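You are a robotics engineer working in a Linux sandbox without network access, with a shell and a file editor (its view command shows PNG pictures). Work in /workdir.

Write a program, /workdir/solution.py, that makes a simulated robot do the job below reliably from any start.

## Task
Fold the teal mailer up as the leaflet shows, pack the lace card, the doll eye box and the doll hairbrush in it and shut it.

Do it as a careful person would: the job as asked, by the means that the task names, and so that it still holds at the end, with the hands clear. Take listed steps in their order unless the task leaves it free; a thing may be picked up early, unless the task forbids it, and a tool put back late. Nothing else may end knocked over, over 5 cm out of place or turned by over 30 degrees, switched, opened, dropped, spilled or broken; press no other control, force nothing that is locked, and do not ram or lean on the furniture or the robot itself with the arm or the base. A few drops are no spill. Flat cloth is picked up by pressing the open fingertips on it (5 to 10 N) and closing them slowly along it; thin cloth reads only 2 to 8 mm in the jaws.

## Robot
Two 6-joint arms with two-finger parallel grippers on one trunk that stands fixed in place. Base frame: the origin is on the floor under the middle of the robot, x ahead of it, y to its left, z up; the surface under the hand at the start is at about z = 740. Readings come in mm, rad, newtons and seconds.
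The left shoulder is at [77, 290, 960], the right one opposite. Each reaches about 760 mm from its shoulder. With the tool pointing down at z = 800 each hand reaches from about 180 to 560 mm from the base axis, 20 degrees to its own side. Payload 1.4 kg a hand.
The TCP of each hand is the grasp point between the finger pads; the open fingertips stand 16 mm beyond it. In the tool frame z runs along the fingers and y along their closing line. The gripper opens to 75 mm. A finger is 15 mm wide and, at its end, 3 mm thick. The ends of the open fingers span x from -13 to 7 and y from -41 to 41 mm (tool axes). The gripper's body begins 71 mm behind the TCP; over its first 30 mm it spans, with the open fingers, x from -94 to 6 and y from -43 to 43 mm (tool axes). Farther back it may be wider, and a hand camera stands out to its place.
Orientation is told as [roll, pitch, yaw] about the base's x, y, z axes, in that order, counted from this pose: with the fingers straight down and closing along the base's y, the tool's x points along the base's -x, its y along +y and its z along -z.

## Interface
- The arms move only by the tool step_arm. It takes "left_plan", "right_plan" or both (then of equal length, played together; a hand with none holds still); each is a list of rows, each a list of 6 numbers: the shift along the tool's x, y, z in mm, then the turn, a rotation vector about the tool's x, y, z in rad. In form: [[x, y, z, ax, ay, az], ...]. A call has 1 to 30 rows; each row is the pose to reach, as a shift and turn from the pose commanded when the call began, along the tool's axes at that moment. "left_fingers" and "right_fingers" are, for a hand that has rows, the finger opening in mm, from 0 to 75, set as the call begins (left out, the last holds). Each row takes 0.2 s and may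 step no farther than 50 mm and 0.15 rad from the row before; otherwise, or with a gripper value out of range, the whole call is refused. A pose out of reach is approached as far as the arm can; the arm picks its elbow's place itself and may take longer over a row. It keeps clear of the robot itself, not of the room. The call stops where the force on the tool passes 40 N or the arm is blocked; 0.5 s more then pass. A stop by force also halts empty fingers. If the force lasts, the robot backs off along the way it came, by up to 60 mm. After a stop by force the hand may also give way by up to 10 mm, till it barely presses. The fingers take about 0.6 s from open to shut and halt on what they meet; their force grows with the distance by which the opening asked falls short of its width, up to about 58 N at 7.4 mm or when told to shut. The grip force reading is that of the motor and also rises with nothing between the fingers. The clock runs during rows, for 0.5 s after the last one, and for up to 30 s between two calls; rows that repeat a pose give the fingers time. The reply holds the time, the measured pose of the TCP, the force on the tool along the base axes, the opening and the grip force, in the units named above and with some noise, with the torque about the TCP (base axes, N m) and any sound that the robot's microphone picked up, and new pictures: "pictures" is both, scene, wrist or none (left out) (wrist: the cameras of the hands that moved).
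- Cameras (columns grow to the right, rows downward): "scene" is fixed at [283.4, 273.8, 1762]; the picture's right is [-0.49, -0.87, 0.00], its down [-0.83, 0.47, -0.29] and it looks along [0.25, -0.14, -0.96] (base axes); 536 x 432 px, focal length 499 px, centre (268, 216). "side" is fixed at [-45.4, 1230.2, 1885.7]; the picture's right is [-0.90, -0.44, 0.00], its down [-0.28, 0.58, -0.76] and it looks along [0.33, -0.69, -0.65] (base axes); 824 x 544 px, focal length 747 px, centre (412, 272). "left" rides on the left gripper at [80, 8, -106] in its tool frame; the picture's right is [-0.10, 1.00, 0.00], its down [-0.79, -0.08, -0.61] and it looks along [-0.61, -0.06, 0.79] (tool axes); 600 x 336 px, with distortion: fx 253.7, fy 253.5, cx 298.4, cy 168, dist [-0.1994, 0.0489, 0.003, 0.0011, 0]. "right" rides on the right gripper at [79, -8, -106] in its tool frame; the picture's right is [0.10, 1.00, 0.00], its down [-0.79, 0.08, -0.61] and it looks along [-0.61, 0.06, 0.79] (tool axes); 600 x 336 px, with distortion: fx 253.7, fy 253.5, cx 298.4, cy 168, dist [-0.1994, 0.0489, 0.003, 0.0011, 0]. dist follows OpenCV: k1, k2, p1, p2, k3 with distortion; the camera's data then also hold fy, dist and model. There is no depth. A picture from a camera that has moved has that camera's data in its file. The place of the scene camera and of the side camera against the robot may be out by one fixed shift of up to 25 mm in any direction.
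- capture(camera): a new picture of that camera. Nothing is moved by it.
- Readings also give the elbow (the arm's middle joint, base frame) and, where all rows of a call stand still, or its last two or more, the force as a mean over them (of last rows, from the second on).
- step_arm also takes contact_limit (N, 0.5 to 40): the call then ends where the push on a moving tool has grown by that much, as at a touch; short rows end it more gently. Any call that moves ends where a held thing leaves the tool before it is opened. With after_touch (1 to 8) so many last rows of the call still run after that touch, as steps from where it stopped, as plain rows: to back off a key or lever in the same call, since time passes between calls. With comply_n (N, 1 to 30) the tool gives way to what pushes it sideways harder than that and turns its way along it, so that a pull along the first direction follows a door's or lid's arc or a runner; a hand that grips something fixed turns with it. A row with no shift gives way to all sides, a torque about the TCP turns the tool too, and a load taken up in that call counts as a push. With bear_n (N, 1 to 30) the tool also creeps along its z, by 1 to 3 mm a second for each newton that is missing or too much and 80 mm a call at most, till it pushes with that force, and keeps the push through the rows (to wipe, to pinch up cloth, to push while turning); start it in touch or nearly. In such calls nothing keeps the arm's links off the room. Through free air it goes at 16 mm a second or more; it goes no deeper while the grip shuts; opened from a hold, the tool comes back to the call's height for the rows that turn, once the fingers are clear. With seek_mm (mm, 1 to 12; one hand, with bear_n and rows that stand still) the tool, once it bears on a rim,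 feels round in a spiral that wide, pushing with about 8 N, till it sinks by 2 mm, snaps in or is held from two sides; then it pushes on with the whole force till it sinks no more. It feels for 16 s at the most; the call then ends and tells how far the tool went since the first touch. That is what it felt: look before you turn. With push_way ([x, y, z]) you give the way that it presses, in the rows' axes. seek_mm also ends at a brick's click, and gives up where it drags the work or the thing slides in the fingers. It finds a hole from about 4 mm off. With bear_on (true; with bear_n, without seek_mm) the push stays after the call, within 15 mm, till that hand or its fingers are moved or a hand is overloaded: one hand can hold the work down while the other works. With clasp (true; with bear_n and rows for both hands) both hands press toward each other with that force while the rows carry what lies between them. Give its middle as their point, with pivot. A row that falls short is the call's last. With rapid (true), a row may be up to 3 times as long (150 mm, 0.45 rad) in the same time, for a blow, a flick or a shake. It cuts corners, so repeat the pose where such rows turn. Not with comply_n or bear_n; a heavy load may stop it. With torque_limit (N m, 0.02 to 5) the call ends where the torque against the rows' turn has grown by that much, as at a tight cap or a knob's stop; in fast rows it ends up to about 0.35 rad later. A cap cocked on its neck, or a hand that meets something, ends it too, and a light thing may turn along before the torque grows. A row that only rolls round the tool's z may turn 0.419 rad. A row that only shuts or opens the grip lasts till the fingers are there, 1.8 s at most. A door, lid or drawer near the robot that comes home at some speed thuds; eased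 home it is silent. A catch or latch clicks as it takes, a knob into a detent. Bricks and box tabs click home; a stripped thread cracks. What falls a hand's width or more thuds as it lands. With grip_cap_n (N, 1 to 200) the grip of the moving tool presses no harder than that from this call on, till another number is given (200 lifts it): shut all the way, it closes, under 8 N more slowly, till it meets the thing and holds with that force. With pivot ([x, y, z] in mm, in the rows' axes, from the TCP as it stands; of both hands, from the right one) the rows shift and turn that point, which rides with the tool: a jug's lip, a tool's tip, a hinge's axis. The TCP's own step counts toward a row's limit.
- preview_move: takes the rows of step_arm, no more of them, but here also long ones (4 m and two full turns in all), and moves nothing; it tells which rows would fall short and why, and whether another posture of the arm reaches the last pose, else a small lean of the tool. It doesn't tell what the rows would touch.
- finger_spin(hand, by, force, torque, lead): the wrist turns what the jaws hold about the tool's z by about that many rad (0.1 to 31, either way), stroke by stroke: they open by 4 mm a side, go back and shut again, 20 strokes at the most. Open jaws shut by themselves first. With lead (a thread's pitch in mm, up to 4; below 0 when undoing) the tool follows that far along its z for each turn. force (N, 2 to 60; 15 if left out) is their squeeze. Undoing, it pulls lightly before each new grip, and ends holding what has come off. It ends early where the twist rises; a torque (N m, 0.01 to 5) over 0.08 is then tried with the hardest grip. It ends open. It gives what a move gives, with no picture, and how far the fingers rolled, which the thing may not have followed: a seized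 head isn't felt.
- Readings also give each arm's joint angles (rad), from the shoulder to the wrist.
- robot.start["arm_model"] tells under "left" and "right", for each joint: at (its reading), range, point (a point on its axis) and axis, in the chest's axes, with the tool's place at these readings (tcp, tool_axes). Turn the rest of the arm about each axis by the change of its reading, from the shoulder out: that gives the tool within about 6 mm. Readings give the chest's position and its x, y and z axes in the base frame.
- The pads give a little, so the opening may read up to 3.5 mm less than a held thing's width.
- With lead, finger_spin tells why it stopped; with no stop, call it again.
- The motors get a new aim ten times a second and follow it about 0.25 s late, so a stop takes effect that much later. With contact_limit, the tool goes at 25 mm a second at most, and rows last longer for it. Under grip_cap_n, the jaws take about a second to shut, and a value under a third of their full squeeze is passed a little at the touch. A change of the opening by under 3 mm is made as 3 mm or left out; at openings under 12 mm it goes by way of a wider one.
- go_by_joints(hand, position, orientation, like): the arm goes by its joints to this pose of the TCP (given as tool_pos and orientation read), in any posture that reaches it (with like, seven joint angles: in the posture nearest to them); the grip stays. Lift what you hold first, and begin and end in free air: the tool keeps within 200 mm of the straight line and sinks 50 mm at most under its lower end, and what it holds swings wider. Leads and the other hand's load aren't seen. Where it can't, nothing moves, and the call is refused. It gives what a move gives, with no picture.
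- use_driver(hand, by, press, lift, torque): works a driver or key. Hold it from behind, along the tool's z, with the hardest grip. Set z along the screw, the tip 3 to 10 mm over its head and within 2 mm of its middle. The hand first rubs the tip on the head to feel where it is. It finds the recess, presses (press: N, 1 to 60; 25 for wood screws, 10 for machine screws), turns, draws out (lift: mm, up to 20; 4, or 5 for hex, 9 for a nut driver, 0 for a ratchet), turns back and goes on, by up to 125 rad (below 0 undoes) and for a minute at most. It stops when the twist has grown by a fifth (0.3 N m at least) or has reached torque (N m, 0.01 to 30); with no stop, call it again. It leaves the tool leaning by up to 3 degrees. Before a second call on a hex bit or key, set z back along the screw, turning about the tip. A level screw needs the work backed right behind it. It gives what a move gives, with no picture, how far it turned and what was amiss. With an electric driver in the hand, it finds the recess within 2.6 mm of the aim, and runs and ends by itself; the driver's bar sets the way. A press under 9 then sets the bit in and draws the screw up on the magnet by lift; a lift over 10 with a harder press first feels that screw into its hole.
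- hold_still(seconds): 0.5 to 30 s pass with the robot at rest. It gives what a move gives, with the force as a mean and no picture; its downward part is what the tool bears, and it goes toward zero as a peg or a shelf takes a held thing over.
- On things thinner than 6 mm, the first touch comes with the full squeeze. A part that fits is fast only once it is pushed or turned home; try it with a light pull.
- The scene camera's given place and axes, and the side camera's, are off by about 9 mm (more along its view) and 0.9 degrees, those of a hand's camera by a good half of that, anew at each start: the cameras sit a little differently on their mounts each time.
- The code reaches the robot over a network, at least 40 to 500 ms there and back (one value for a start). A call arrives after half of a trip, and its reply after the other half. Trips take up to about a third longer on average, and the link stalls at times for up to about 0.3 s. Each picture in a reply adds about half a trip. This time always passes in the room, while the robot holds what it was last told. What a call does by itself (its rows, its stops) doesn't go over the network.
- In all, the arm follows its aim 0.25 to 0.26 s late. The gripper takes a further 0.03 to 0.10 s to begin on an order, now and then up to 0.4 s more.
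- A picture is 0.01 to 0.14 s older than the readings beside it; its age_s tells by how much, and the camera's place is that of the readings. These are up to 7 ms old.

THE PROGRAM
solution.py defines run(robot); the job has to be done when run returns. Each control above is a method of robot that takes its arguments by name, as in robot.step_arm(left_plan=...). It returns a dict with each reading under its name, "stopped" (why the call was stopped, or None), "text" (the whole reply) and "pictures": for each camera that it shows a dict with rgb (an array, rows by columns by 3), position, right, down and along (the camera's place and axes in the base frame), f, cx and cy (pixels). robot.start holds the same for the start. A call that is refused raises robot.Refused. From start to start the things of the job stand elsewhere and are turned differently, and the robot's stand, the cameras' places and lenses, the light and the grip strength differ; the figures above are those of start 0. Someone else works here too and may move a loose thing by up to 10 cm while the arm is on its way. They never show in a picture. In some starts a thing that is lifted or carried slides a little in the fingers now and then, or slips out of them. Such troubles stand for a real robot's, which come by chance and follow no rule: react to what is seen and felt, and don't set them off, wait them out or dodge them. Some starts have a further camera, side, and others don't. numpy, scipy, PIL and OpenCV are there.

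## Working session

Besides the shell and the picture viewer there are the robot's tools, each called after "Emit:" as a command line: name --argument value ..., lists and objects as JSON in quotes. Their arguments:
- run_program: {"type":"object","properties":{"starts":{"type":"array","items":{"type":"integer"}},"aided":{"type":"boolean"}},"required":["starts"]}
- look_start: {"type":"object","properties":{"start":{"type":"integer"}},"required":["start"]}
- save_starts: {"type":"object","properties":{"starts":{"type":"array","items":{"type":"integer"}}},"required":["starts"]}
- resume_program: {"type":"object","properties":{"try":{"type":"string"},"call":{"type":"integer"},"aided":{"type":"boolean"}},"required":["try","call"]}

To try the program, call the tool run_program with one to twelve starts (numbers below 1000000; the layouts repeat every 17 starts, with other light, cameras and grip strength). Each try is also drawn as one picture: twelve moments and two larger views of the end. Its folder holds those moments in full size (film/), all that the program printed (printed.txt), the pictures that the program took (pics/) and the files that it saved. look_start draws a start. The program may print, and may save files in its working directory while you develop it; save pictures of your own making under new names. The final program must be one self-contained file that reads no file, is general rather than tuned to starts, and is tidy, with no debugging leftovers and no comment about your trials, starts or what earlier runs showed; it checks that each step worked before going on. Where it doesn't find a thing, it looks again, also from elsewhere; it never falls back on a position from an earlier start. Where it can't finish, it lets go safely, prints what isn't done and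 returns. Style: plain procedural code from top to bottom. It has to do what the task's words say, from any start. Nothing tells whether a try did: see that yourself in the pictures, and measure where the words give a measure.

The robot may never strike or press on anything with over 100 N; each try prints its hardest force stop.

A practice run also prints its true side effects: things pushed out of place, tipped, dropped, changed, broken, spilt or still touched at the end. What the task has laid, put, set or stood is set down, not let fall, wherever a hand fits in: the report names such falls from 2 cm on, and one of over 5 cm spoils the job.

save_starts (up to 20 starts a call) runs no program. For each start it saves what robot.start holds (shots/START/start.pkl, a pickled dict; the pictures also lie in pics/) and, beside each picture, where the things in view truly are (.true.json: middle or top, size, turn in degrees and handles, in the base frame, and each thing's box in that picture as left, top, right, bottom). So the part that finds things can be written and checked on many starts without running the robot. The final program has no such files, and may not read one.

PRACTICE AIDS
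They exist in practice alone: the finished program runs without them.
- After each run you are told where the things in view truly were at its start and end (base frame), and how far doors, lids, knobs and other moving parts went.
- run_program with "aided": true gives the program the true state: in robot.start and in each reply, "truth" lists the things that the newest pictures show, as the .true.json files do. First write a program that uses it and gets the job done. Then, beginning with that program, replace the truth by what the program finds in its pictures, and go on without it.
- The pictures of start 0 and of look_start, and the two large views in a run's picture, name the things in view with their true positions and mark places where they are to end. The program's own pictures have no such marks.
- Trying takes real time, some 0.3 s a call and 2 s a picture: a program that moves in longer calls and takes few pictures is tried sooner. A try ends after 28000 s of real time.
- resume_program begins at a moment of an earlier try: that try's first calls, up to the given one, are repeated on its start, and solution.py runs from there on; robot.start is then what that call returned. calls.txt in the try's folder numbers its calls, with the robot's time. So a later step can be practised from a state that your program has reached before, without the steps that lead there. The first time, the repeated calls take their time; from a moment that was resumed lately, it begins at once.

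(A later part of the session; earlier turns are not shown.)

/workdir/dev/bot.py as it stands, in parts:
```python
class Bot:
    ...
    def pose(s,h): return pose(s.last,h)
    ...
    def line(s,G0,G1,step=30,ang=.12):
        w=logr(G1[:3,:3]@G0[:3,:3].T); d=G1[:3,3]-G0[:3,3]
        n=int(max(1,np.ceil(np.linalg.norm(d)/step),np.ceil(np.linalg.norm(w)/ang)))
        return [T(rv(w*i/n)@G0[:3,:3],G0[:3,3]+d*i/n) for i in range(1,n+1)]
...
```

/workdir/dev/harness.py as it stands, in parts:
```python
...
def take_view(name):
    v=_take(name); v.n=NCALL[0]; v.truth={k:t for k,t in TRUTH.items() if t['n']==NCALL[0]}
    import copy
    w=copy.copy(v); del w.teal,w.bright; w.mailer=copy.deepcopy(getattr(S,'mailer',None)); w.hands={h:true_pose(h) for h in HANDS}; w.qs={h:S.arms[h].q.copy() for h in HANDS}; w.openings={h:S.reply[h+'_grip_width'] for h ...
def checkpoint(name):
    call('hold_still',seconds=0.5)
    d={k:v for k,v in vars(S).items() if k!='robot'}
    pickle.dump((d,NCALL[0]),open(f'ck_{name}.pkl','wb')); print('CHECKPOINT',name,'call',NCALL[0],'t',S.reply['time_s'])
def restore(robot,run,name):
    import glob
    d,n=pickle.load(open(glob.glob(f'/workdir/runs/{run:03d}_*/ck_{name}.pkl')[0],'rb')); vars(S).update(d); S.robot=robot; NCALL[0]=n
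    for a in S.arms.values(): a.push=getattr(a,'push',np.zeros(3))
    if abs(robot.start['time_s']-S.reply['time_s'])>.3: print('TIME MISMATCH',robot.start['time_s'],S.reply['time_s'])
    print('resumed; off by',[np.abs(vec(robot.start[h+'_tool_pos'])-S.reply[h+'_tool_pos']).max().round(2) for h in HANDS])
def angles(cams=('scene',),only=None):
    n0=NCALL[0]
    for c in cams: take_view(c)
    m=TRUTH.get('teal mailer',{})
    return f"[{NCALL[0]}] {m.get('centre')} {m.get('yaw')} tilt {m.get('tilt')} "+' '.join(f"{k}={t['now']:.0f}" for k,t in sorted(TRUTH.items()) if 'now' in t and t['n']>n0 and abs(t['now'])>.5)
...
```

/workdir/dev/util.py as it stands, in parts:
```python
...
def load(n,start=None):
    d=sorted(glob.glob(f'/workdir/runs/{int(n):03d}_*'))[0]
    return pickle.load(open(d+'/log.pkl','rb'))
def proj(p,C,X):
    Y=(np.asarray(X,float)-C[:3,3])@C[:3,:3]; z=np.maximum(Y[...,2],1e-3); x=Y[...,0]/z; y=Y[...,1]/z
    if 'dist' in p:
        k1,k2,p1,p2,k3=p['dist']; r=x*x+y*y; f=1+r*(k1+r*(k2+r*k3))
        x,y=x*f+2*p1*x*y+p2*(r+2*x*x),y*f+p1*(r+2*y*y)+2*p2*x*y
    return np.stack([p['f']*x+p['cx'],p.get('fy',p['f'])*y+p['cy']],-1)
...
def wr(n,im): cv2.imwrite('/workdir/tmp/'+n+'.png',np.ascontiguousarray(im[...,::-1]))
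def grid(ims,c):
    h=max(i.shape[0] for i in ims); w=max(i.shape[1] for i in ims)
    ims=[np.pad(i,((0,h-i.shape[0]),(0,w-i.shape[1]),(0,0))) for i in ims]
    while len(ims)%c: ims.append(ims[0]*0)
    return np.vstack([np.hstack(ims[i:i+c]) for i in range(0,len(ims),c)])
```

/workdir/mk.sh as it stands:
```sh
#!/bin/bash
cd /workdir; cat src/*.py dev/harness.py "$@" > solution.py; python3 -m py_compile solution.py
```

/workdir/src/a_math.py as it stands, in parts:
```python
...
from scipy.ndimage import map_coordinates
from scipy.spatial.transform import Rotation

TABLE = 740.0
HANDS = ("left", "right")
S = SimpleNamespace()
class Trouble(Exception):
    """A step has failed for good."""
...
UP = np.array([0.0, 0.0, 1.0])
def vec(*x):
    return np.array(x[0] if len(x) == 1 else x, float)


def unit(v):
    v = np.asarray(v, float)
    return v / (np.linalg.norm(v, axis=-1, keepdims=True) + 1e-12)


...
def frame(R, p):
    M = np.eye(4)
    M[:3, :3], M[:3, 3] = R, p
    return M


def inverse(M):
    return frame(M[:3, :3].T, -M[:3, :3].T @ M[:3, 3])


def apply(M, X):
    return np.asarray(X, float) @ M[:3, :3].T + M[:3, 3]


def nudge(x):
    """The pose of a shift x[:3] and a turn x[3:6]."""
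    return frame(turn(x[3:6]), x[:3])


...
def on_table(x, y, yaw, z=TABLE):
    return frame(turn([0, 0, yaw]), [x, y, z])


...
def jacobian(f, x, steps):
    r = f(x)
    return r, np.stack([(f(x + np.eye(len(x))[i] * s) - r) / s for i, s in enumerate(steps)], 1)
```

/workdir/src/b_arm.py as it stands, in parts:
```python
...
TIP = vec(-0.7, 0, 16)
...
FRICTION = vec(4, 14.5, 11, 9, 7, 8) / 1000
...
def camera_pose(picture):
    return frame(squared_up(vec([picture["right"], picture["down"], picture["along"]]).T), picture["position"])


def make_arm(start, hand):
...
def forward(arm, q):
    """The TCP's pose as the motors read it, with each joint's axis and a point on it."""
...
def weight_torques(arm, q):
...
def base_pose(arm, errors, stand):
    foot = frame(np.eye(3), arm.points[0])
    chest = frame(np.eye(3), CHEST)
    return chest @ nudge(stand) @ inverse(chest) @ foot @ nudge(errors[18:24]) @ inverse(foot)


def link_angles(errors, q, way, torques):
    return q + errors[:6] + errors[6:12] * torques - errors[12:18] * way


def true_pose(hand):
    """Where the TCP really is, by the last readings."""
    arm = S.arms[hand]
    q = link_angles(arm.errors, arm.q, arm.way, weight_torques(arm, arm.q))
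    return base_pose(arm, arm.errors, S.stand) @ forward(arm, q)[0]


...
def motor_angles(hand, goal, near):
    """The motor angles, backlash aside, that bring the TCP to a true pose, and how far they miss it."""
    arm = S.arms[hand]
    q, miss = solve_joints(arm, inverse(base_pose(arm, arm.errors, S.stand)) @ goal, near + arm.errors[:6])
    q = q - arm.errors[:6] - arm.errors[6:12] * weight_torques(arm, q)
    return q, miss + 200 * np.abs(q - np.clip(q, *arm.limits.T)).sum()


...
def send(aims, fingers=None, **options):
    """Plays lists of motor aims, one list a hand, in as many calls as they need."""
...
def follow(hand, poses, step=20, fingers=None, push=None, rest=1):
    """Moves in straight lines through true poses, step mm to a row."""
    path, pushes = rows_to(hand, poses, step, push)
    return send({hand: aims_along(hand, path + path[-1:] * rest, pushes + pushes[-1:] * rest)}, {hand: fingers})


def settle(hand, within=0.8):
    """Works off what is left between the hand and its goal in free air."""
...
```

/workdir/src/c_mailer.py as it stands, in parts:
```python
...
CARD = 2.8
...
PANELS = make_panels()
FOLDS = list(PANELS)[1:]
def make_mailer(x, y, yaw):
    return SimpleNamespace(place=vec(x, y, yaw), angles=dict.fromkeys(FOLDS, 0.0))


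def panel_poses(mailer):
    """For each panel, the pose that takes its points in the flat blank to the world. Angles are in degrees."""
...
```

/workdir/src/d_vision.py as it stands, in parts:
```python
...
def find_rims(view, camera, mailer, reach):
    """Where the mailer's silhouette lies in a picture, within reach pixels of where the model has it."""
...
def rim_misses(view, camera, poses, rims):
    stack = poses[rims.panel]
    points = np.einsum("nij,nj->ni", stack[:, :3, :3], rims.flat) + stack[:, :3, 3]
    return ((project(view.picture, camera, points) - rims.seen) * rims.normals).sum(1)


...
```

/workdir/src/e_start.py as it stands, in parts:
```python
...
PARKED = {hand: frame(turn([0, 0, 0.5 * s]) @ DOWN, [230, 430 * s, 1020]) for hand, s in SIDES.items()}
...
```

```bash
cd /workdir && cat > src/f_hand.py <<'E'
# ---------------------------------------------------------------- keeping clear

def make_hand_balls():
    """Balls that fill the hand (tool frame): middle, radius and the sign with which each follows the opening."""
    balls = []
    for z, back, thick in ((14, -7.5, 3.3), (6, -10, 4), (-4, -17, 5), (-15, -27, 7), (-28, -39, 11), (-44, -55, 19), (-62, -90, 20)):
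        for x in np.linspace(back + thick / 2, 8 - thick / 2, 2 + int((8 - back) / max(thick, 9))):
            balls += [(x, s * thick / 2, z, thick / 2, s) for s in (-1, 1)]
    balls += [(x, y, -86, 16, 0) for x in np.linspace(-80, -8, 4) for y in np.linspace(-31, 31, 4)]
    balls += [(-44, 0, z, 32, 0) for z in (-115, -140, -166)] + [(-82, 0, -112, 16, 0)]
    balls += [(x, 0, z, 8, 0) for x, z in ((0, -134), (20, -130), (40, -126), (60, -122))] + [(88, 0, -115, 22, 0)]
    return vec(balls)


HAND_BALLS = make_hand_balls()
FINGERTIP = HAND_BALLS[:, 2] > -10
PLATFORM = (vec(-300, -430, 815), vec(150, 430, 892))


def make_panel_sides():
    """For each panel, the lines (normal, distance) around it."""
    sides = np.zeros((len(PANELS), 8, 3))
    for number, panel in enumerate(PANELS.values()):
        hull = cv2.convexHull(panel.outline.astype(np.float32))[:, 0].astype(float)
        normals = unit(np.roll(hull, -1, 0) - hull)[:, ::-1] * (1, -1)
        sides[number] = np.c_[normals, (normals * hull).sum(1)][np.arange(8) % len(hull)]
    return sides


PANEL_SIDES = make_panel_sides()


def arm_balls(hand, q, opening):
    """The middles and radii of balls that fill a hand and its arm at these motor angles."""
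    arm = S.arms[hand]
    M, axes, points = forward(arm, link_angles(arm.errors, q, 0, weight_torques(arm, q)))
    middles = apply(M, HAND_BALLS[:, :3] + np.outer(HAND_BALLS[:, 4], (0, opening / 2, 0)))
    along = unit(points[3] - points[2])
    over = np.cross(along, axes[2])
    bend = points[2] + 60 * (0.97 * over + 0.24 * along) * np.sign(np.dot(over, points[2] - points[1]) + 1e-9)
    links = [(points[4] + 12 * axes[4], 36), (points[3], 38), ((points[3] + points[4]) / 2, 36), (points[2], 50)]
    links += [(bend + t * (points[3] - bend), 36) for t in np.linspace(0, 0.8, 5)]
    links += [(points[1] + t * (points[2] - points[1]), 45) for t in (0.3, 0.55, 0.8)]
    middles = np.vstack([middles, [p for p, _ in links]])
    return apply(base_pose(arm, arm.errors, S.stand), middles), np.r_[HAND_BALLS[:, 3], [r for _, r in links]]


def panel_gaps(poses, middles, radii):
    """The gap between each panel and each ball."""
    local = np.einsum("pji,pnj->pni", poses[:, :3, :3], middles - poses[:, None, :3, 3])
    beside = (np.einsum("pki,pni->pnk", PANEL_SIDES[..., :2], local[..., :2]) - PANEL_SIDES[:, None, :, 2]).max(2)
    return np.hypot(np.maximum(beside, 0), np.maximum(abs(local[..., 2] - CARD / 2) - CARD / 2, 0)) - radii


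def box_gaps(box, middles, radii):
    return np.linalg.norm(middles - np.clip(middles, *box), axis=1) - radii


def other(hand):
    return HANDS[1 - HANDS.index(hand)]


def surroundings(hand):
    """A function that tells how much room a hand and its arm have at given motor angles and opening."""
    poses, mate = vec(list(panel_poses(S.mailer).values())), S.arms[other(hand)]
    mate_middles, mate_radii = arm_balls(other(hand), mate.q, mate.opening)

    def room(q, opening):
        middles, radii = arm_balls(hand, q, opening)
        gaps = [(middles[:, 2] - TABLE - radii).min(), panel_gaps(poses, middles, radii).min(),
                (cdist(middles, mate_middles) - radii[:, None] - mate_radii).min() - 10,
                box_gaps(PLATFORM, middles[:-3], radii[:-3]).min() - 5]
        return min(gaps + [box_gaps(box, middles, radii).min() for box in S.obstacles])
    return room


def joint_line(a, b):
    count = int(np.ceil(max(abs(b - a) / vec(0.07, 0.07, 0.08, 0.12, 0.12, 0.14)))) + 1
    return list(np.linspace(a, b, count + 1)[1:])


def posture(hand, pose):
    """The motor angles for a true pose, or None where it is out of reach."""
    arm = S.arms[hand]
    heading = -np.arctan2(*(apply(pose, [-44, 0, -166]) - arm.points[0])[1::-1])
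    for seed in (arm.q, *[vec(heading, 0.5, 1.6, 0.6, 1.57, roll) for roll in (0, 1.5, -1.5)]):
        q, miss = motor_angles(hand, pose, seed)
        if miss < 1:
            return q
    return None


def travel(hand, pose, fingers=None):
    """Takes a hand through free air to a true pose, by a detour where the direct way is too tight."""
    arm, room, random = S.arms[hand], surroundings(hand), np.random.default_rng(0)
    opening, end = arm.opening if fingers is None else fingers, posture(hand, pose)
    if end is None:
        raise Trouble(f"the {hand} hand cannot reach {pose[:3, 3].round()}")
    widest, ends = max(opening, arm.opening), [(arm.q, true_pose(hand)), (end, pose)]
    slack = [(q, room(q, widest)) for q, _ in ends]

    def is_clear(a, b):
        return all(room(q, widest) > min([22] + [gap - 2 + 25 * abs(q - e).max() for e, gap in slack]) for q in joint_line(a, b))

    def stop_near(q, at):
        shift = random.normal(0, 40, 3) + (UP - at[:3, 2]) * random.uniform(0, 120)
        return motor_angles(hand, frame(at[:3, :3], at[:3, 3] + shift), q)[0]

    stops, links = [arm.q, end], np.zeros((2, 2))
    links[0, 1] = is_clear(arm.q, end) * (1e-3 + np.linalg.norm(end - arm.q))
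    for attempt in range(150):
        lengths, previous = dijkstra(links, directed=False, indices=0, return_predecessors=True)
        if np.isfinite(lengths[1]):
            break
        stop = stop_near(*ends[attempt % 2])
        if attempt % 5 == 4:
            stop = stop + (motor_angles(hand, PARKED[hand], arm.q)[0] - stop) * random.uniform(0.3, 1, 6)
        if room(stop, widest) > 22:
            links = np.pad(links, (0, 1))
            for i in np.argsort([np.linalg.norm(s - stop) for s in stops])[:6].tolist() + [0, 1]:
                links[i, -1] = links[i, -1] or is_clear(stops[i], stop) * np.linalg.norm(stops[i] - stop)
            stops.append(stop)
    else:
        raise Trouble(f"the {hand} hand finds no free way to {pose[:3, 3].round()}")
    aims, at = [], 1
    while at:
        aims, at = joint_line(stops[previous[at]], stops[at]) + aims, previous[at]
    way = np.sign(end - ([arm.q] + aims)[-2])
    arm.goal, arm.push = pose, np.zeros(3)
    return send({hand: aims + [end + way * (FRICTION + arm.errors[12:18])] * 2}, {hand: fingers})


# ---------------------------------------------------------------- placing the fingertips

def attitude(pointing, camera_side):
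    """The tool's axes for fingers that point one way, with the hand's camera (tool x) toward another."""
    z = unit(pointing)
    x = unit(camera_side - z * np.dot(camera_side, z))
    return vec([x, np.cross(z, x), z]).T


def leaning(way, degrees):
    """Pointing down, and by so many degrees along a level way."""
    return unit(way) * np.sin(np.radians(degrees)) - UP * np.cos(np.radians(degrees))


def tip_at(R, point, tip=TIP):
    return frame(R, vec(point) - R @ tip)
E
sed -i 's/^from scipy.spatial.transform import Rotation/from scipy.sparse.csgraph import dijkstra\nfrom scipy.spatial.distance import cdist\nfrom scipy.spatial.transform import Rotation/' src/a_math.py
cat > dev/off.py <<'E'
# offline access to the program's code
import sys; sys.path.insert(0,'/workdir/dev')
from util import load,wr,grid,proj,rect
import pickle,glob,copy,time
for _f in sorted(glob.glob('/workdir/src/*.py')): exec(compile(open(_f).read(),_f,'exec'))
np.set_printoptions(precision=1, suppress=True, linewidth=200)
def nominal():
    d=pickle.load(open('/workdir/shots/0/start.pkl','rb'))
    S.stand=np.zeros(6); S.arms={h:make_arm(d,h) for h in HANDS}; S.obstacles=[]; S.reply=d
    for h in HANDS: S.arms[h].q=posture(h,PARKED[h]); S.arms[h].goal=PARKED[h]
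E
cat > tmp/t7.py <<'E'
exec(open('/workdir/dev/off.py').read())
ims=[]
for s in (1,6,7,10,11,8):
    d=pickle.load(open(f'/workdir/shots/{s}/start.pkl','rb'))
    S.stand=np.zeros(6); S.arms={h:make_arm(d,h) for h in HANDS}
    p=d['pictures']['side']; C=camera_pose(p); h=min(HANDS,key=lambda h:np.linalg.norm(d[h+'_tool_pos']-C[:3,3]))
    m,r=arm_balls(h,S.arms[h].q,75)
    X=np.array(d[h+'_tool_pos'])+[-60,0,130]; dist=np.linalg.norm(X-C[:3,3]); px=proj(p,C,X); R=260*p['f']/dist
    M=np.array([[R/200,0,px[0]-R],[0,R/200,px[1]-R]])
    im=cv2.warpAffine(p['rgb'],M,(400,400),flags=cv2.WARP_INVERSE_MAP|cv2.INTER_CUBIC); im=(255*(im/255)**.6).astype(np.uint8)
    mask=np.zeros((400,400),np.uint8)
    for a,b in zip(m,r):
        c=(proj(p,C,a)-px+R)*200/R; cv2.circle(mask,tuple(int(x) for x in c),int(b*p['f']/np.linalg.norm(a-C[:3,3])*200/R+.5),1,-1)
    im[cv2.dilate(mask,np.ones((3,3)))>mask]=(255,0,0)
    for y in (-430,430):
      for z in (815,892):
        a=(proj(p,C,[150,-430,z])-px+R)*200/R;b=(proj(p,C,[150,430,z])-px+R)*200/R; cv2.line(im,tuple(int(x) for x in a),tuple(int(x) for x in b),(0,255,0),1)
    ims.append(im)
wr('a',grid(ims,3))
E
python3 tmp/t7.py
```

```text
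(no output)
```

View /workdir/tmp/a.png

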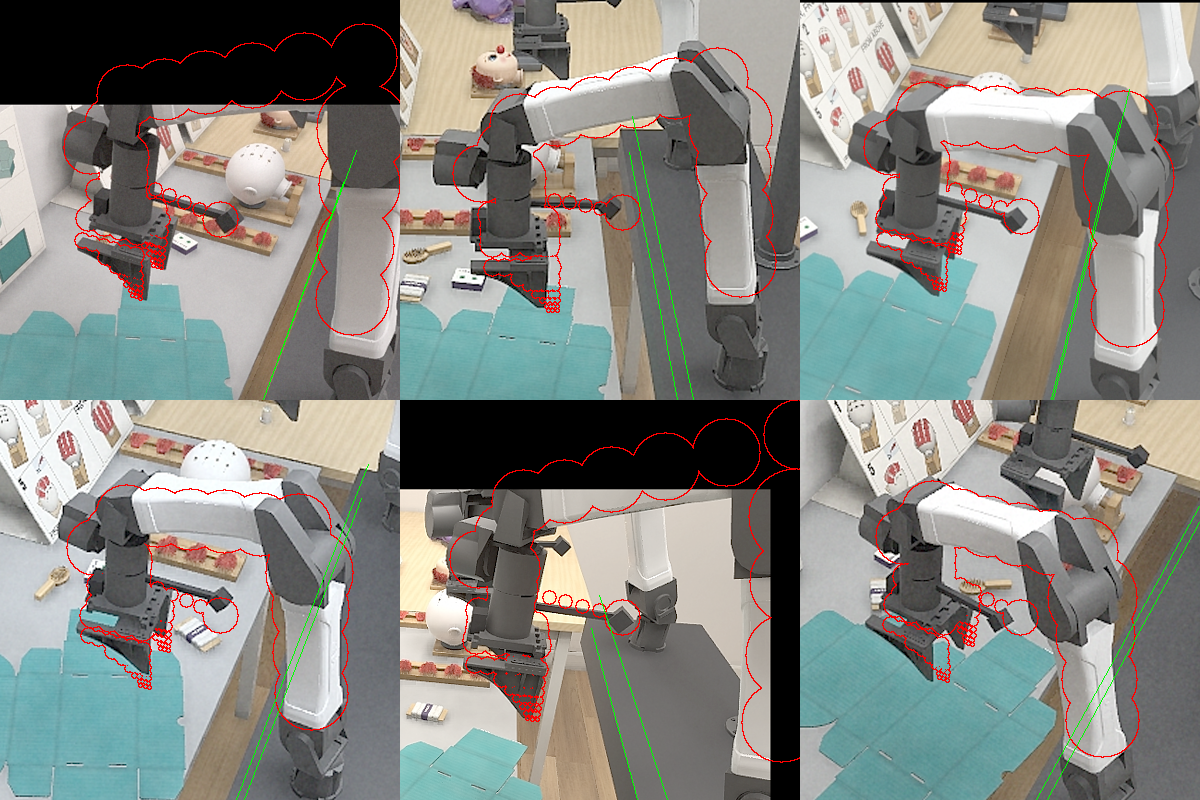

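```bash
cd /workdir && python3 - <<'E'
s=open('src/f_hand.py').read()
s=s.replace("links = [(points[4] + 12 * axes[4], 36), (points[3], 38)","links = [(points[4] + 25 * axes[4], 38), (points[3], 38)")
s=s.replace("((0, -134), (20, -130), (40, -126), (60, -122))] + [(88, 0, -115, 22, 0)]","((0, -120), (20, -119), (40, -118), (60, -117))] + [(88, 0, -113, 22, 0)]")
open('src/f_hand.py','w').write(s)
E
cat >> dev/off.py <<'E'
def check(hand,pose,opening,angles=None,label='',skip=(),mate=None):
    """prints reach margin and clearances of a pose"""
    if angles: S.mailer.angles.update(angles)
    arm=S.arms[hand]; q=posture(hand,pose)
    if q is None: print(label,'UNREACHABLE',pose[:3,3],pose[:3,2]*10); return None
    arm.q=q; arm.opening=opening; m,r=arm_balls(hand,q,opening); n=len(HAND_BALLS); body=np.r_[~FINGERTIP,np.ones(len(r)-n,bool)]
    g=panel_gaps(vec(list(panel_poses(S.mailer).values())),m[body],r[body]).min(1); names=list(PANELS)
    o=[i for i in np.argsort(g) if names[i] not in skip][:2]
    mm,mr=arm_balls(other(hand),S.arms[other(hand)].q,S.arms[other(hand)].opening)
    mg=np.minimum(q-arm.limits[:,0],arm.limits[:,1]-q)
    print(label,'q',np.degrees(q).round().astype(int),'lim %d'%np.degrees(mg.min()),'table %d'%(m[body,2]-r[body]-TABLE).min(),'plat %d'%box_gaps(PLATFORM,m[:-3],r[:-3]).min(),'mate %d'%(cdist(m,mm)-r[:,None]-mr).min(),' '.join('%s %d'%(names[i],g[i]) for i in o),'ymin %d'%(m[:n+3,1]-r[:n+3]).min() if hand=='right' else '')
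    return q
def held(name,angles,point,pointing,side):
    m=SimpleNamespace(place=S.mailer.place,angles={**S.mailer.angles,**angles})
    return panel_poses(m)[name]@frame(attitude(vec(pointing),vec(side)),point)
E
cat > tmp/t8.py <<'E'
exec(open('/workdir/dev/off.py').read())
nominal()
for yaw in (0,-10):
  for side in (1,-1):
    S.mailer=make_mailer(365,100,np.radians(yaw)); print('yaw',yaw,'camera side',side)
    for a,l,w,psi in [(0,0,35,0),(20,0,25,0),(45,0,20,0),(90,0,15,0),(90,0,15,25),(130,-10,0,0),(130,-10,0,25),(170,-25,0,0),(170,-25,0,25),(170,-12,0,25)]:
        A={'back':a,'lid':l,'right wing':w}; p=np.radians(psi)
        check('right',held('right wing',A,(205,-132,1.4),(-np.sin(p),np.cos(p),0),(side,0,0)),3,A,f'{a,l,w,psi}')
E
python3 tmp/t8.py
```

```text
yaw 0 camera side 1
(0, 0, 35, 0) UNREACHABLE [570.  -23.9 767.2] [ 0.   8.2 -5.7]
(20, 0, 25, 0) UNREACHABLE [554.8 -27.8 808.4] [ 1.4  9.1 -4. ]
(45, 0, 20, 0) UNREACHABLE [517.1 -29.3 853.8] [ 2.4  9.4 -2.4]
(90, 0, 15, 0) UNREACHABLE [414.9 -30.5 884.9] [ 2.6  9.7 -0. ]
(90, 0, 15, 25) UNREACHABLE [414.9 -30.5 884.9] [ 2.3  8.8 -4.2]
(130, -10, 0, 0) UNREACHABLE [344.3 -32.  858.4] [ 0. 10.  0.]
(130, -10, 0, 25) UNREACHABLE [344.3 -32.  858.4] [ 2.1  9.1 -3.7]
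(170, -25, 0, 0) UNREACHABLE [296.9 -32.  794.5] [ 0. 10.  0.]
(170, -25, 0, 25) UNREACHABLE [296.9 -32.  794.5] [ 3.5  9.1 -2.4]
(170, -12, 0, 25) UNREACHABLE [289.2 -32.  780.5] [ 3.9  9.1 -1.6]
yaw 0 camera side -1
(0, 0, 35, 0) UNREACHABLE [570.  -23.9 767.2] [ 0.   8.2 -5.7]
(20, 0, 25, 0) q [13 64 68  4 32 24] lim 29 table 61 plat 191 mate 500 right wing 0 lid 56 ymin -227
(45, 0, 20, 0) q [ 14  48  99 -32  32  19] lim 29 table 56 plat 221 mate 493 right wing 0 right inner 54 ymin -239
(90, 0, 15, 0) q [ 19  37 138 -87  34   0] lim 1 table 34 plat 118 mate 448 right wing 0 right inner 32 ymin -253
(90, 0, 15, 25) q [ 24  19 127 -20  45 -28] lim 42 table 90 plat 191 mate 421 right wing 0 lid 44 ymin -220
(130, -10, 0, 0) UNREACHABLE [344.3 -32.  858.4] [ 0. 10.  0.]
(130, -10, 0, 25) q [ 31  15 151 -48  48 -53] lim 23 table 68 plat 91 mate 378 right wing 0 lid 45 ymin -234
(170, -25, 0, 0) UNREACHABLE [296.9 -32.  794.5] [ 0. 10.  0.]
(170, -25, 0, 25) UNREACHABLE [296.9 -32.  794.5] [ 3.5  9.1 -2.4]
(170, -12, 0, 25) UNREACHABLE [289.2 -32.  780.5] [ 3.9  9.1 -1.6]
yaw -10 camera side 1
(0, 0, 35, 0) UNREACHABLE [545.4 -57.6 767.2] [ 1.4  8.1 -5.7]
(20, 0, 25, 0) UNREACHABLE [529.8 -58.8 808.4] [ 3.   8.7 -4. ]
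(45, 0, 20, 0) UNREACHABLE [492.3 -53.7 853.8] [ 4.   8.8 -2.4]
(90, 0, 15, 0) UNREACHABLE [391.4 -37.1 884.9] [ 4.2  9.1 -0. ]
(90, 0, 15, 25) UNREACHABLE [391.4 -37.1 884.9] [ 3.8  8.2 -4.2]
(130, -10, 0, 0) UNREACHABLE [321.7 -26.4 858.4] [1.7 9.8 0. ]
(130, -10, 0, 25) UNREACHABLE [321.7 -26.4 858.4] [ 3.7  8.6 -3.7]
(170, -25, 0, 0) UNREACHABLE [275.  -18.2 794.5] [1.7 9.8 0. ]
(170, -25, 0, 25) UNREACHABLE [275.  -18.2 794.5] [ 5.   8.3 -2.4]
(170, -12, 0, 25) UNREACHABLE [267.5 -16.8 780.5] [ 5.4  8.2 -1.6]
yaw -10 camera side -1
(0, 0, 35, 0) q [11 68 66 17 40 34] lim 38 table 28 plat 187 mate 506 right wing 0 lid 55 ymin -243
(20, 0, 25, 0) q [ 11  54  94 -18  37  34] lim 35 table 61 plat 212 mate 505 right wing 0 lid 56 ymin -258
(45, 0, 20, 0) q [ 13  41 117 -47  40  26] lim 37 table 56 plat 209 mate 492 right wing 0 right inner 54 ymin -259
(90, 0, 15, 0) UNREACHABLE [391.4 -37.1 884.9] [ 4.2  9.1 -0. ]
(90, 0, 15, 25) q [ 27  12 138 -31  56 -18] lim 36 table 90 plat 152 mate 402 right wing 0 lid 45 ymin -224
(130, -10, 0, 0) UNREACHABLE [321.7 -26.4 858.4] [1.7 9.8 0. ]
(130, -10, 0, 25) q [ 40  12 159 -59  65 -43] lim 16 table 68 plat 63 mate 350 right wing 0 lid 45 ymin -228
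(170, -25, 0, 0) UNREACHABLE [275.  -18.2 794.5] [1.7 9.8 0. ]
(170, -25, 0, 25) UNREACHABLE [275.  -18.2 794.5] [ 5.   8.3 -2.4]
(170, -12, 0, 25) UNREACHABLE [267.5 -16.8 780.5] [ 5.4  8.2 -1.6]
```

```bash
cd /workdir && sed -i 's/    heading = -np.arctan2(\*(apply(pose, \[-44, 0, -166\]) - arm.points\[0\])\[1::-1\])/    heading = arm.axes[0, 2] * np.arctan2(*(apply(pose, [-44, 0, -166]) - arm.points[0])[1::-1])/' src/f_hand.py && cat >> dev/off.py <<'E'
def stats(hand,pose,opening):
    arm=S.arms[hand]; q=posture(hand,pose)
    if q is None: return None
    m,r=arm_balls(hand,q,opening); n=len(HAND_BALLS); body=np.r_[HAND_BALLS[:,2]<-35,np.ones(len(r)-n,bool)]
    return np.degrees(np.minimum(q-arm.limits[:,0],arm.limits[:,1]-q).min()),(m[body,2]-r[body]-TABLE).min(),box_gaps(PLATFORM,m[:-3],r[:-3]).min()
E
cat > tmp/t8.py <<'E'
exec(open('/workdir/dev/off.py').read())
nominal()
for hand,s in (('right',-1),('left',1)):
 for yaw in ((0,-10,-20) if s<0 else (10,25)):
  for ug,vg in ((172,120),(195,130)):
   for psi in (10,25,40):
    S.mailer=make_mailer(365,100,np.radians(yaw)); out=[]
    for a,l in [(0,0),(45,0),(90,0),(130,-20),(170,-25),(170,-45)]:
      ok=[]
      for w in ((30,40,50) if a==0 else (-15,0,15,30)):
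        A={'back':a,'lid':l,hand+' wing':w}; p=np.radians(psi)
        st=stats(hand,held(hand+' wing',A,(ug,s*vg,1.4),(-np.sin(p),-s*np.cos(p),0),(-1,0,0)),3)
        if st and st[0]>4 and st[1]>12 and st[2]>15: ok.append(w)
      out.append(ok)
    print(hand,yaw,ug,psi,out)
E
python3 tmp/t8.py
```

```text
right 0 172 10 [[], [15, 30], [-15, 0, 15, 30], [-15], [], []]
right 0 172 25 [[], [15, 30], [-15, 0, 15, 30], [-15, 0, 15], [-15], [-15]]
right 0 172 40 [[], [30], [-15, 0, 15, 30], [-15, 0, 15, 30], [], [-15, 0]]
right 0 195 10 [[], [0, 15, 30], [-15, 0, 15, 30], [-15, 0], [-15], []]
right 0 195 25 [[], [15, 30], [-15, 0, 15, 30], [-15, 0, 15, 30], [-15], [-15, 0]]
right 0 195 40 [[], [], [-15, 0, 15, 30], [-15, 0, 15, 30], [], [-15, 0]]
right -10 172 10 [[40, 50], [15, 30], [-15, 0, 15, 30], [-15], [], []]
right -10 172 25 [[], [0, 15, 30], [-15, 0, 15, 30], [-15, 0, 15], [], [-15]]
right -10 172 40 [[], [15, 30], [-15, 0, 15, 30], [-15, 0, 15, 30], [], [-15, 0]]
right -10 195 10 [[30, 40], [0, 15, 30], [-15, 0, 15, 30], [-15, 0], [], []]
right -10 195 25 [[], [0, 15, 30], [-15, 0, 15, 30], [-15, 0, 15], [], [-15]]
right -10 195 40 [[], [15, 30], [-15, 0, 15, 30], [-15, 0, 15, 30], [], [-15, 0]]
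right -20 172 10 [[40, 50], [15, 30], [-15, 0], [-15], [], []]
right -20 172 25 [[50], [0, 15, 30], [-15, 0, 15, 30], [-15, 0, 15], [], [-15]]
right -20 172 40 [[], [-15, 0, 15, 30], [-15, 0, 15, 30], [-15, 0, 15, 30], [], [-15]]
right -20 195 10 [[30, 40, 50], [0, 15, 30], [-15, 0, 15, 30], [-15], [], []]
right -20 195 25 [[40], [-15, 0, 15, 30], [-15, 0, 15, 30], [-15, 0, 15], [], [-15]]
right -20 195 40 [[], [0, 15, 30], [-15, 0, 15, 30], [-15, 0, 15, 30], [], [-15]]
left 10 172 10 [[40, 50], [15, 30], [15, 30], [], [], []]
left 10 172 25 [[], [15, 30], [0, 15, 30], [0, 15], [], []]
left 10 172 40 [[], [30], [-15, 0, 15, 30], [-15, 0, 15], [], [-15]]
left 10 195 10 [[], [15, 30], [15, 30], [15], [], []]
left 10 195 25 [[], [15, 30], [0, 15, 30], [0, 15], [], [0]]
left 10 195 40 [[], [30], [-15, 0, 15, 30], [-15, 0, 15], [], [-15]]
left 25 172 10 [[40, 50], [15, 30], [0, 15], [-15], [], []]
left 25 172 25 [[50], [0, 15, 30], [-15, 0, 15, 30], [-15], [], []]
left 25 172 40 [[], [0, 15, 30], [-15, 0, 15, 30], [-15, 0], [], []]
left 25 195 10 [[30, 40, 50], [0, 15, 30], [0, 15], [], [], []]
left 25 195 25 [[], [0, 15, 30], [-15, 0, 15, 30], [-15], [], []]
left 25 195 40 [[], [15, 30], [-15, 0, 15, 30], [-15, 0], [], []]
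```

```bash
cd /workdir && cat > tmp/t8.py <<'E'
exec(open('/workdir/dev/off.py').read())
nominal()
def need(hand,q,op,name,lo=-30,hi=100):
    m,r=arm_balls(hand,q,op); i=list(PANELS).index(name); keep=S.mailer.angles[name]; best=lo
    for a in range(hi,lo,-3):
        S.mailer.angles[name]=a
        if panel_gaps(vec(list(panel_poses(S.mailer).values()))[i:i+1],m,r).min()<-.5: best=a+3; break
    S.mailer.angles[name]=keep; return best
for yaw in (0,10):
  for ps in (20,32):
    S.mailer=make_mailer(365,100,np.radians(yaw)); B=on_table(*S.mailer.place); U,V=B[:3,0],B[:3,1]; print('yaw',yaw,'psi',ps)
    for a,tilt in [(4,57),(15,62),(30,70),(45,76),(70,78),(90,78),(110,76),(130,68),(150,58),(170,52)]:
        A={'back':a}; p=np.radians(ps); S.mailer.angles.update(A)
        pt=apply(panel_poses(S.mailer)['back'],(61.5+48,84,-3.5)); pt[2]=max(pt[2],TABLE+3)
        pose=tip_at(attitude(leaning(-V*np.cos(p)+U*np.sin(p),tilt),-U),pt)
        q=check('left',pose,0,A,f'{a,tilt}',skip=('left back ear','back'))
        if q is not None: print('      ear',need('left',q,0,'left back ear'))
E
python3 tmp/t8.py | paste - - | cut -c1-170
```

```text
yaw 0 psi 20	(4, 57) q [ -5  52 104   1  36  14] lim 33 table 12 plat 181 mate 531 left wing 20 left outer 24 
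      ear 103	(15, 62) q [ -7  53 106  -3  31  17] lim 28 table 15 plat 179 mate 533 left wing 16 left outer 20 
      ear 103	(30, 70) q [ -8  54 109 -13  23  24] lim 20 table 11 plat 173 mate 536 left wing 13 left outer 14 
      ear 103	(45, 76) q [ -9  56 112 -25  17  33] lim 15 table 11 plat 166 mate 538 left inner 12 left top 12 
      ear 103	(70, 78) q [-10  53 118 -31  15  36] lim 13 table 20 plat 148 mate 538 left inner 17 left top 18 
      ear 103	(90, 78) q [-11  51 122 -32  15  34] lim 12 table 24 plat 132 mate 538 left wing 18 lid 21 
      ear 103	(110, 76) q [-11  48 126 -27  16  29] lim 14 table 27 plat 116 mate 538 left wing 10 lid 19 
      ear 103	(130, 68) q [-10  42 128 -15  24  18] lim 21 table 35 plat 102 mate 535 left wing 6 lid 17 
      ear 103	(150, 58) q [ -7  37 129  -7  34  12] lim 31 table 38 plat 92 mate 530 left wing 2 lid 18 
      ear 103	(170, 52) q [ -5  37 130  -6  40  11] lim 38 table 26 plat 87 mate 528 left wing 19 lid 23 
      ear 103	yaw 0 psi 32
(4, 57) q [ -4  47 118 -22  42  25] lim 39 table 12 plat 167 mate 529 left outer 18 left top 19 	      ear 103
(15, 62) q [ -6  49 120 -30  37  30] lim 35 table 15 plat 165 mate 531 left outer 14 left inner 15 	      ear 103
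(30, 70) q [ -8  52 123 -45  31  41] lim 28 table 12 plat 159 mate 535 left inner 10 left top 10 	      ear 103
(45, 76) q [ -9  55 126 -60  27  52] lim 24 table 11 plat 151 mate 537 left inner 9 left top 9 	      ear 103
(70, 78) q [-10  54 131 -67  25  56] lim 21 table 20 plat 133 mate 538 left inner 18 left top 18 	      ear 103
(90, 78) q [-10  52 135 -69  25  55] lim 19 table 25 plat 116 mate 538 left wing 18 lid 20 	      ear 103
(110, 76) q [-11  49 139 -65  25  50] lim 22 table 28 plat 100 mate 538 left wing 8 lid 17 	      ear 103
(130, 68) q [ -9  40 142 -47  31  35] lim 29 table 37 plat 86 mate 533 left wing -5 lid 14 	      ear 103
(150, 58) q [ -6  34 142 -32  40  24] lim 33 table 38 plat 78 mate 528 left wing 6 lid 14 	      ear 103
(170, 52) q [ -4  33 141 -26  46  20] lim 33 table 26 plat 73 mate 525 left wing 15 lid 20 	      ear 103
yaw 10 psi 20	(4, 57) q [ -8  47 119 -17  39  25] lim 36 table 12 plat 152 mate 534 left wing 20 left outer 24 
      ear 103	(15, 62) q [ -9  48 121 -24  34  29] lim 31 table 15 plat 150 mate 536 left wing 16 left outer 20 
      ear 103	(30, 70) q [-11  51 124 -38  27  38] lim 24 table 11 plat 144 mate 539 left wing 13 left outer 14 
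      ear 103	(45, 76) q [-12  54 127 -53  22  48] lim 20 table 11 plat 136 mate 542 left inner 12 left top 12 
      ear 103	(70, 78) q [-13  53 132 -60  21  52] lim 18 table 20 plat 119 mate 542 left inner 17 left top 18 
      ear 103	(90, 78) q [-13  51 136 -63  21  52] lim 18 table 24 plat 103 mate 541 left wing 18 lid 21 
      ear 103	(110, 76) q [-13  48 140 -59  22  47] lim 19 table 27 plat 87 mate 540 left wing 10 lid 19 
      ear 103	(130, 68) q [-11  40 143 -42  28  35] lim 26 table 35 plat 74 mate 536 left wing 6 lid 17 
      ear 103	(150, 58) q [ -8  34 143 -29  38  27] lim 31 table 38 plat 65 mate 530 left wing 2 lid 18 
      ear 103	(170, 52) q [ -5  33 143 -25  44  24] lim 32 table 26 plat 61 mate 527 left wing 19 lid 23 
      ear 103	yaw 10 psi 32
(4, 57) q [ -6  44 131 -38  47  34] lim 44 table 12 plat 143 mate 531 left outer 18 left top 19 	      ear 103
(15, 62) q [ -8  46 132 -47  43  39] lim 40 table 15 plat 140 mate 533 left outer 14 left inner 15 	      ear 103
(30, 70) q [-10  51 135 -63  37  49] lim 24 table 12 plat 125 mate 537 left inner 10 left top 10 	      ear 103
(45, 76) q [-11  56 137 -78  34  59] lim 9 table 11 plat 108 mate 540 left inner 9 left top 9 	      ear 103
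(70, 78) q [-11  55 141 -85  33  63] lim 2 table 20 plat 90 mate 541 left inner 18 left top 18 	      ear 103
(90, 78) UNREACHABLE [404.8 205.4 792.6] [ 6.5 -7.3 -2.1]	(110, 76) q [-11  52 150 -87  33  59] lim 1 table 28 plat 60 mate 540 left wing 8 lid 17 
      ear 103	(130, 68) q [ -9  42 153 -70  39  47] lim 18 table 37 plat 59 mate 534 left wing -5 lid 14 
      ear 103	(150, 58) q [ -6  33 154 -51  47  36] lim 21 table 38 plat 54 mate 527 left wing 6 lid 14 
      ear 103	(170, 52) q [ -3  31 153 -44  52  32] lim 22 table 26 plat 50 mate 524 left wing 15 lid 20 
      ear 103	
```

```bash
cd /workdir && cat > src/d_vision2.py <<'E'
# ---------------------------------------------------------------- following the mailer

VIEW_SPREAD = {True: vec(0.6, 0.6, 0.6, 0.002, 0.002, 0.002), False: vec(1.5, 1.5, 1.5, 0.0015, 0.0015, 0.0015)}


def fit_mailer(views, shift, folds, reaches):
    """Fits the mailer's place (off by about shift mm) and these folds (name: degrees of doubt) to its silhouette."""
    names, count = list(folds), 3 + len(folds)
    guess = np.r_[S.mailer.place, [S.mailer.angles[n] for n in names], np.zeros(6 * len(views))]
    spread = np.r_[shift, shift, shift / 150, list(folds.values()), np.ravel([VIEW_SPREAD[v.name in HANDS] for v in views])]

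    def shaped(x):
        return SimpleNamespace(place=x[:3], angles={**S.mailer.angles, **dict(zip(names, x[3:count]))})

    x = guess.copy()
    for reach in reaches:
        rims = [find_rims(v, v.camera @ nudge(x[count + 6 * i:][:6]), shaped(x), reach) for i, v in enumerate(views)]
        for _ in range(3):
            steps = spread * 1e-3
            poses = [vec(list(panel_poses(shaped(x + np.eye(len(x))[k] * steps[k] * (k < count))).values())) for k in range(count + 1)]
            normal, slope, good = np.diag(spread ** -2.0), (x - guess) / spread ** 2, np.zeros(len(PANELS))
            for i, (view, edges) in enumerate(zip(views, rims)):
                own = np.arange(6) + count + 6 * i
                r, camera_part = jacobian(lambda y: rim_misses(view, view.camera @ nudge(y), poses[-1], edges), x[own], steps[own])
                camera = view.camera @ nudge(x[own])
                Jm = np.column_stack([(rim_misses(view, camera, poses[k], edges) - r) / steps[k] for k in range(count)] + [camera_part])
                weights, used = 1 / (1 + (r / (reach / 7)) ** 2) / (reach / 3) ** 2, np.r_[:count, own]
                normal[np.ix_(used, used)] += Jm.T @ (Jm * weights[:, None])
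                slope[used] += Jm.T @ (weights * r)
                good += np.bincount(edges.panel[abs(r) < 1], minlength=len(PANELS))
            x = x - np.linalg.solve(normal, slope)
    S.mailer = shaped(x)
    return dict(zip(PANELS, good)), np.sqrt(np.diag(np.linalg.inv(normal)))[:count]
E
cat > src/g_fold.py <<'E'
# ---------------------------------------------------------------- working on the mailer

def spot(u, v, z):
    """A point given in the mailer's frame."""
    return apply(on_table(*S.mailer.place), [u, v, z])


def way(u, v, z=0.0):
    """A direction given in the mailer's frame."""
    return on_table(*S.mailer.place)[:3, :3] @ vec(u, v, z)


def bearing(degrees):
    """A level direction, counted from the mailer's u toward its v."""
    return way(np.cos(np.radians(degrees)), np.sin(np.radians(degrees)))


def aimed(heading, lean, camera):
    """The tool's axes for fingers that lean toward one bearing with the camera toward another."""
    return attitude(leaning(bearing(heading), lean), bearing(camera))


def resting(R, point, opening=0.0):
    """The pose in which the middle of the fingertips is over a point and their lowest corner as high as it."""
    corners = vec([(x, y, 0) for x in (-6.8, 6.7) for y in (-opening / 2 - 3.3, opening / 2 + 3.3)]) @ R.T
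    return tip_at(R, point - UP * corners[:, 2].min())


def raised(pose, shift):
    return frame(pose[:3, :3], pose[:3, 3] + shift)


def on_panel(name, angles, point):
    """Where a point of the flat blank gets to with some folds at other angles."""
    return apply(panel_poses(SimpleNamespace(place=S.mailer.place, angles={**S.mailer.angles, **angles}))[name], point)


def press_down(hand, R, point, opening=0.0, force=12.0):
    """Sets the fingertips on a point and leaves them pressing there."""
    pose = resting(R, point, opening)
    travel(hand, raised(pose, 28 * UP), opening)
    follow(hand, [raised(pose, 6 * UP)], step=8)
    follow(hand, [pose, pose], step=2, push=[0 * UP, -force * UP])
    S.held_at = point


def lift_off(hand, height=28):
    follow(hand, [S.arms[hand].goal, raised(S.arms[hand].goal, height * UP)], step=12)


def drag(hand, point, R, goal):
    """Slides the blank to a place, under the open fingertips of one hand."""
    press_down(hand, R, point, opening=75, force=7)
    start, pose = S.mailer.place, S.arms[hand].goal
    count = int(max(np.hypot(*(goal - start)[:2]) / 10, abs(goal[2] - start[2]) / 0.04)) + 2
    moves = [on_table(*place) @ inverse(on_table(*start)) for place in np.linspace(start, goal, count)[1:]]
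    follow(hand, [move @ pose for move in moves], step=12, push=-7 * UP, rest=2)
    S.mailer.place = vec(goal)
    lift_off(hand)


def rub_up(hand, edge, inward, length, camera, degrees=60):
    """Lifts a flap off the table by friction: upright fingers bear on its edge and carry it round its crease."""
    R = attitude(-UP, camera)
    face = TIP + R.T @ inward * 3.3
    across = np.cross(UP, inward)
    slant = np.dot(S.held_at - edge, across) / np.dot(S.held_at - edge, inward)
    travel(hand, tip_at(R, edge - 10 * inward + 30 * UP, face), 0)
    follow(hand, [tip_at(R, edge - 10 * inward + 8 * UP, face)], step=12)
    settle(hand)
    follow(hand, [tip_at(R, edge - 6 * inward, face)], step=2, push=-0.5 * UP)
    follow(hand, [tip_at(R, edge, face)] * 2, step=2, push=[-1.5 * UP, 8 * (inward + slant * across) - 1.5 * UP])
    arc = np.radians(np.linspace(0, degrees, 12)[1:])
    follow(hand, [tip_at(R, edge + length * (inward * (1 - np.cos(a)) + UP * np.sin(a)), face) for a in arc], step=10,
           push=[8 * ((inward + slant * across) * np.cos(a) - UP * np.sin(a)) + 0.5 * UP for a in arc])
    follow(hand, [raised(S.arms[hand].goal, -45 * inward)], step=10)


def back_wall_pose(angle):
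    lean = np.interp(angle, (4, 15, 30, 45, 90, 110, 130, 150, 170), (57, 62, 70, 76, 78, 78, 72, 54, 50))
    point = on_panel("back", {"back": angle}, (110, 82, -3.5))
    return tip_at(aimed(-70, lean, 180), (*point[:2], max(point[2], TABLE + 4)))


def sweep_back_wall(peak):
    start = back_wall_pose(0)
    travel("left", raised(start, 85 * bearing(110) + 30 * UP), 0)
    follow("left", [raised(start, 85 * bearing(110) + UP)], step=8)
    settle("left")
    follow("left", [raised(start, 30 * bearing(110)), raised(start, 18 * bearing(110) + 3 * UP), back_wall_pose(10)], step=5)
    note("under")
    for a in (45, 90, 130, peak):
        follow("left", [back_wall_pose(b) for b in np.linspace(getattr(S, "a", 10), a, 6)[1:]], step=10); S.a = a
        note(a)
    follow("left", [back_wall_pose(a) for a in np.linspace(peak, 65, 12)], step=12)
    follow("left", [raised(S.arms["left"].goal, 100 * bearing(110) + 20 * UP)], step=20)
E
cat >> dev/harness.py <<'E'
def tname(k): return k.replace(' wall top',' top').replace(' wall','').replace('lid wing','wing').replace('tuck flap','tuck')
def note(label,cams=('scene',)):
    n0=NCALL[0]; views=[take_view(c) for c in cams]
    m=TRUTH.get('teal mailer',{}); A={tname(k):t['now'] for k,t in TRUTH.items() if 'now' in t and t['n']>n0}
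    short=lambda k:''.join(w[0].upper() for w in k.split()[:-1])+k.split()[-1]
    print(f"{label} [{NCALL[0]}] {m.get('centre')} {m.get('yaw',0)+90:.0f} t{m.get('tilt')}",' '.join(f"{short(k)}={a:.0f}" for k,a in sorted(A.items()) if abs(a)>1.5),'F',*[np.round(S.reply[h+'_contact_force']).astype(int) for h in HANDS])
    return views
def sync(label,cams=('scene','left','right'),shift=4):
    views=note(label,cams)
    S.mailer.angles.update({tname(k):t['now'] for k,t in TRUTH.items() if 'now' in t and tname(k) in FOLDS})
    good,sd=fit_mailer([v for v in views if v.name in HANDS],shift,{},(16,8,4,3))
    print('   fit',S.mailer.place[:2],round(np.degrees(S.mailer.place[2]),1),int(sum(good.values())),sd[:2])
E
cat > dev/e6.py <<'E'
def main(robot):
    restore(robot,4,'cal'); S.obstacles=[]
    drag('left',spot(0,40,CARD),aimed(0,0,180),vec(365,100,0))
    travel('left',tip_at(aimed(0,0,150),spot(-40,90,170)),0); sync('dragged',('scene','left'),8)
    checkpoint('placed')
    press_down('right',aimed(62,52,180),spot(-48,-86,CARD),force=15); note('held')
    rub_up('left',spot(88,151.5,0),way(0,-1),57,way(-1,0)); sync('ear',('scene','left'))
    checkpoint('ear')
    sweep_back_wall(168); sync('back',('scene','left','side'))
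    checkpoint('back')
E
./mk.sh dev/e6.py
```

```text
(no output)
```

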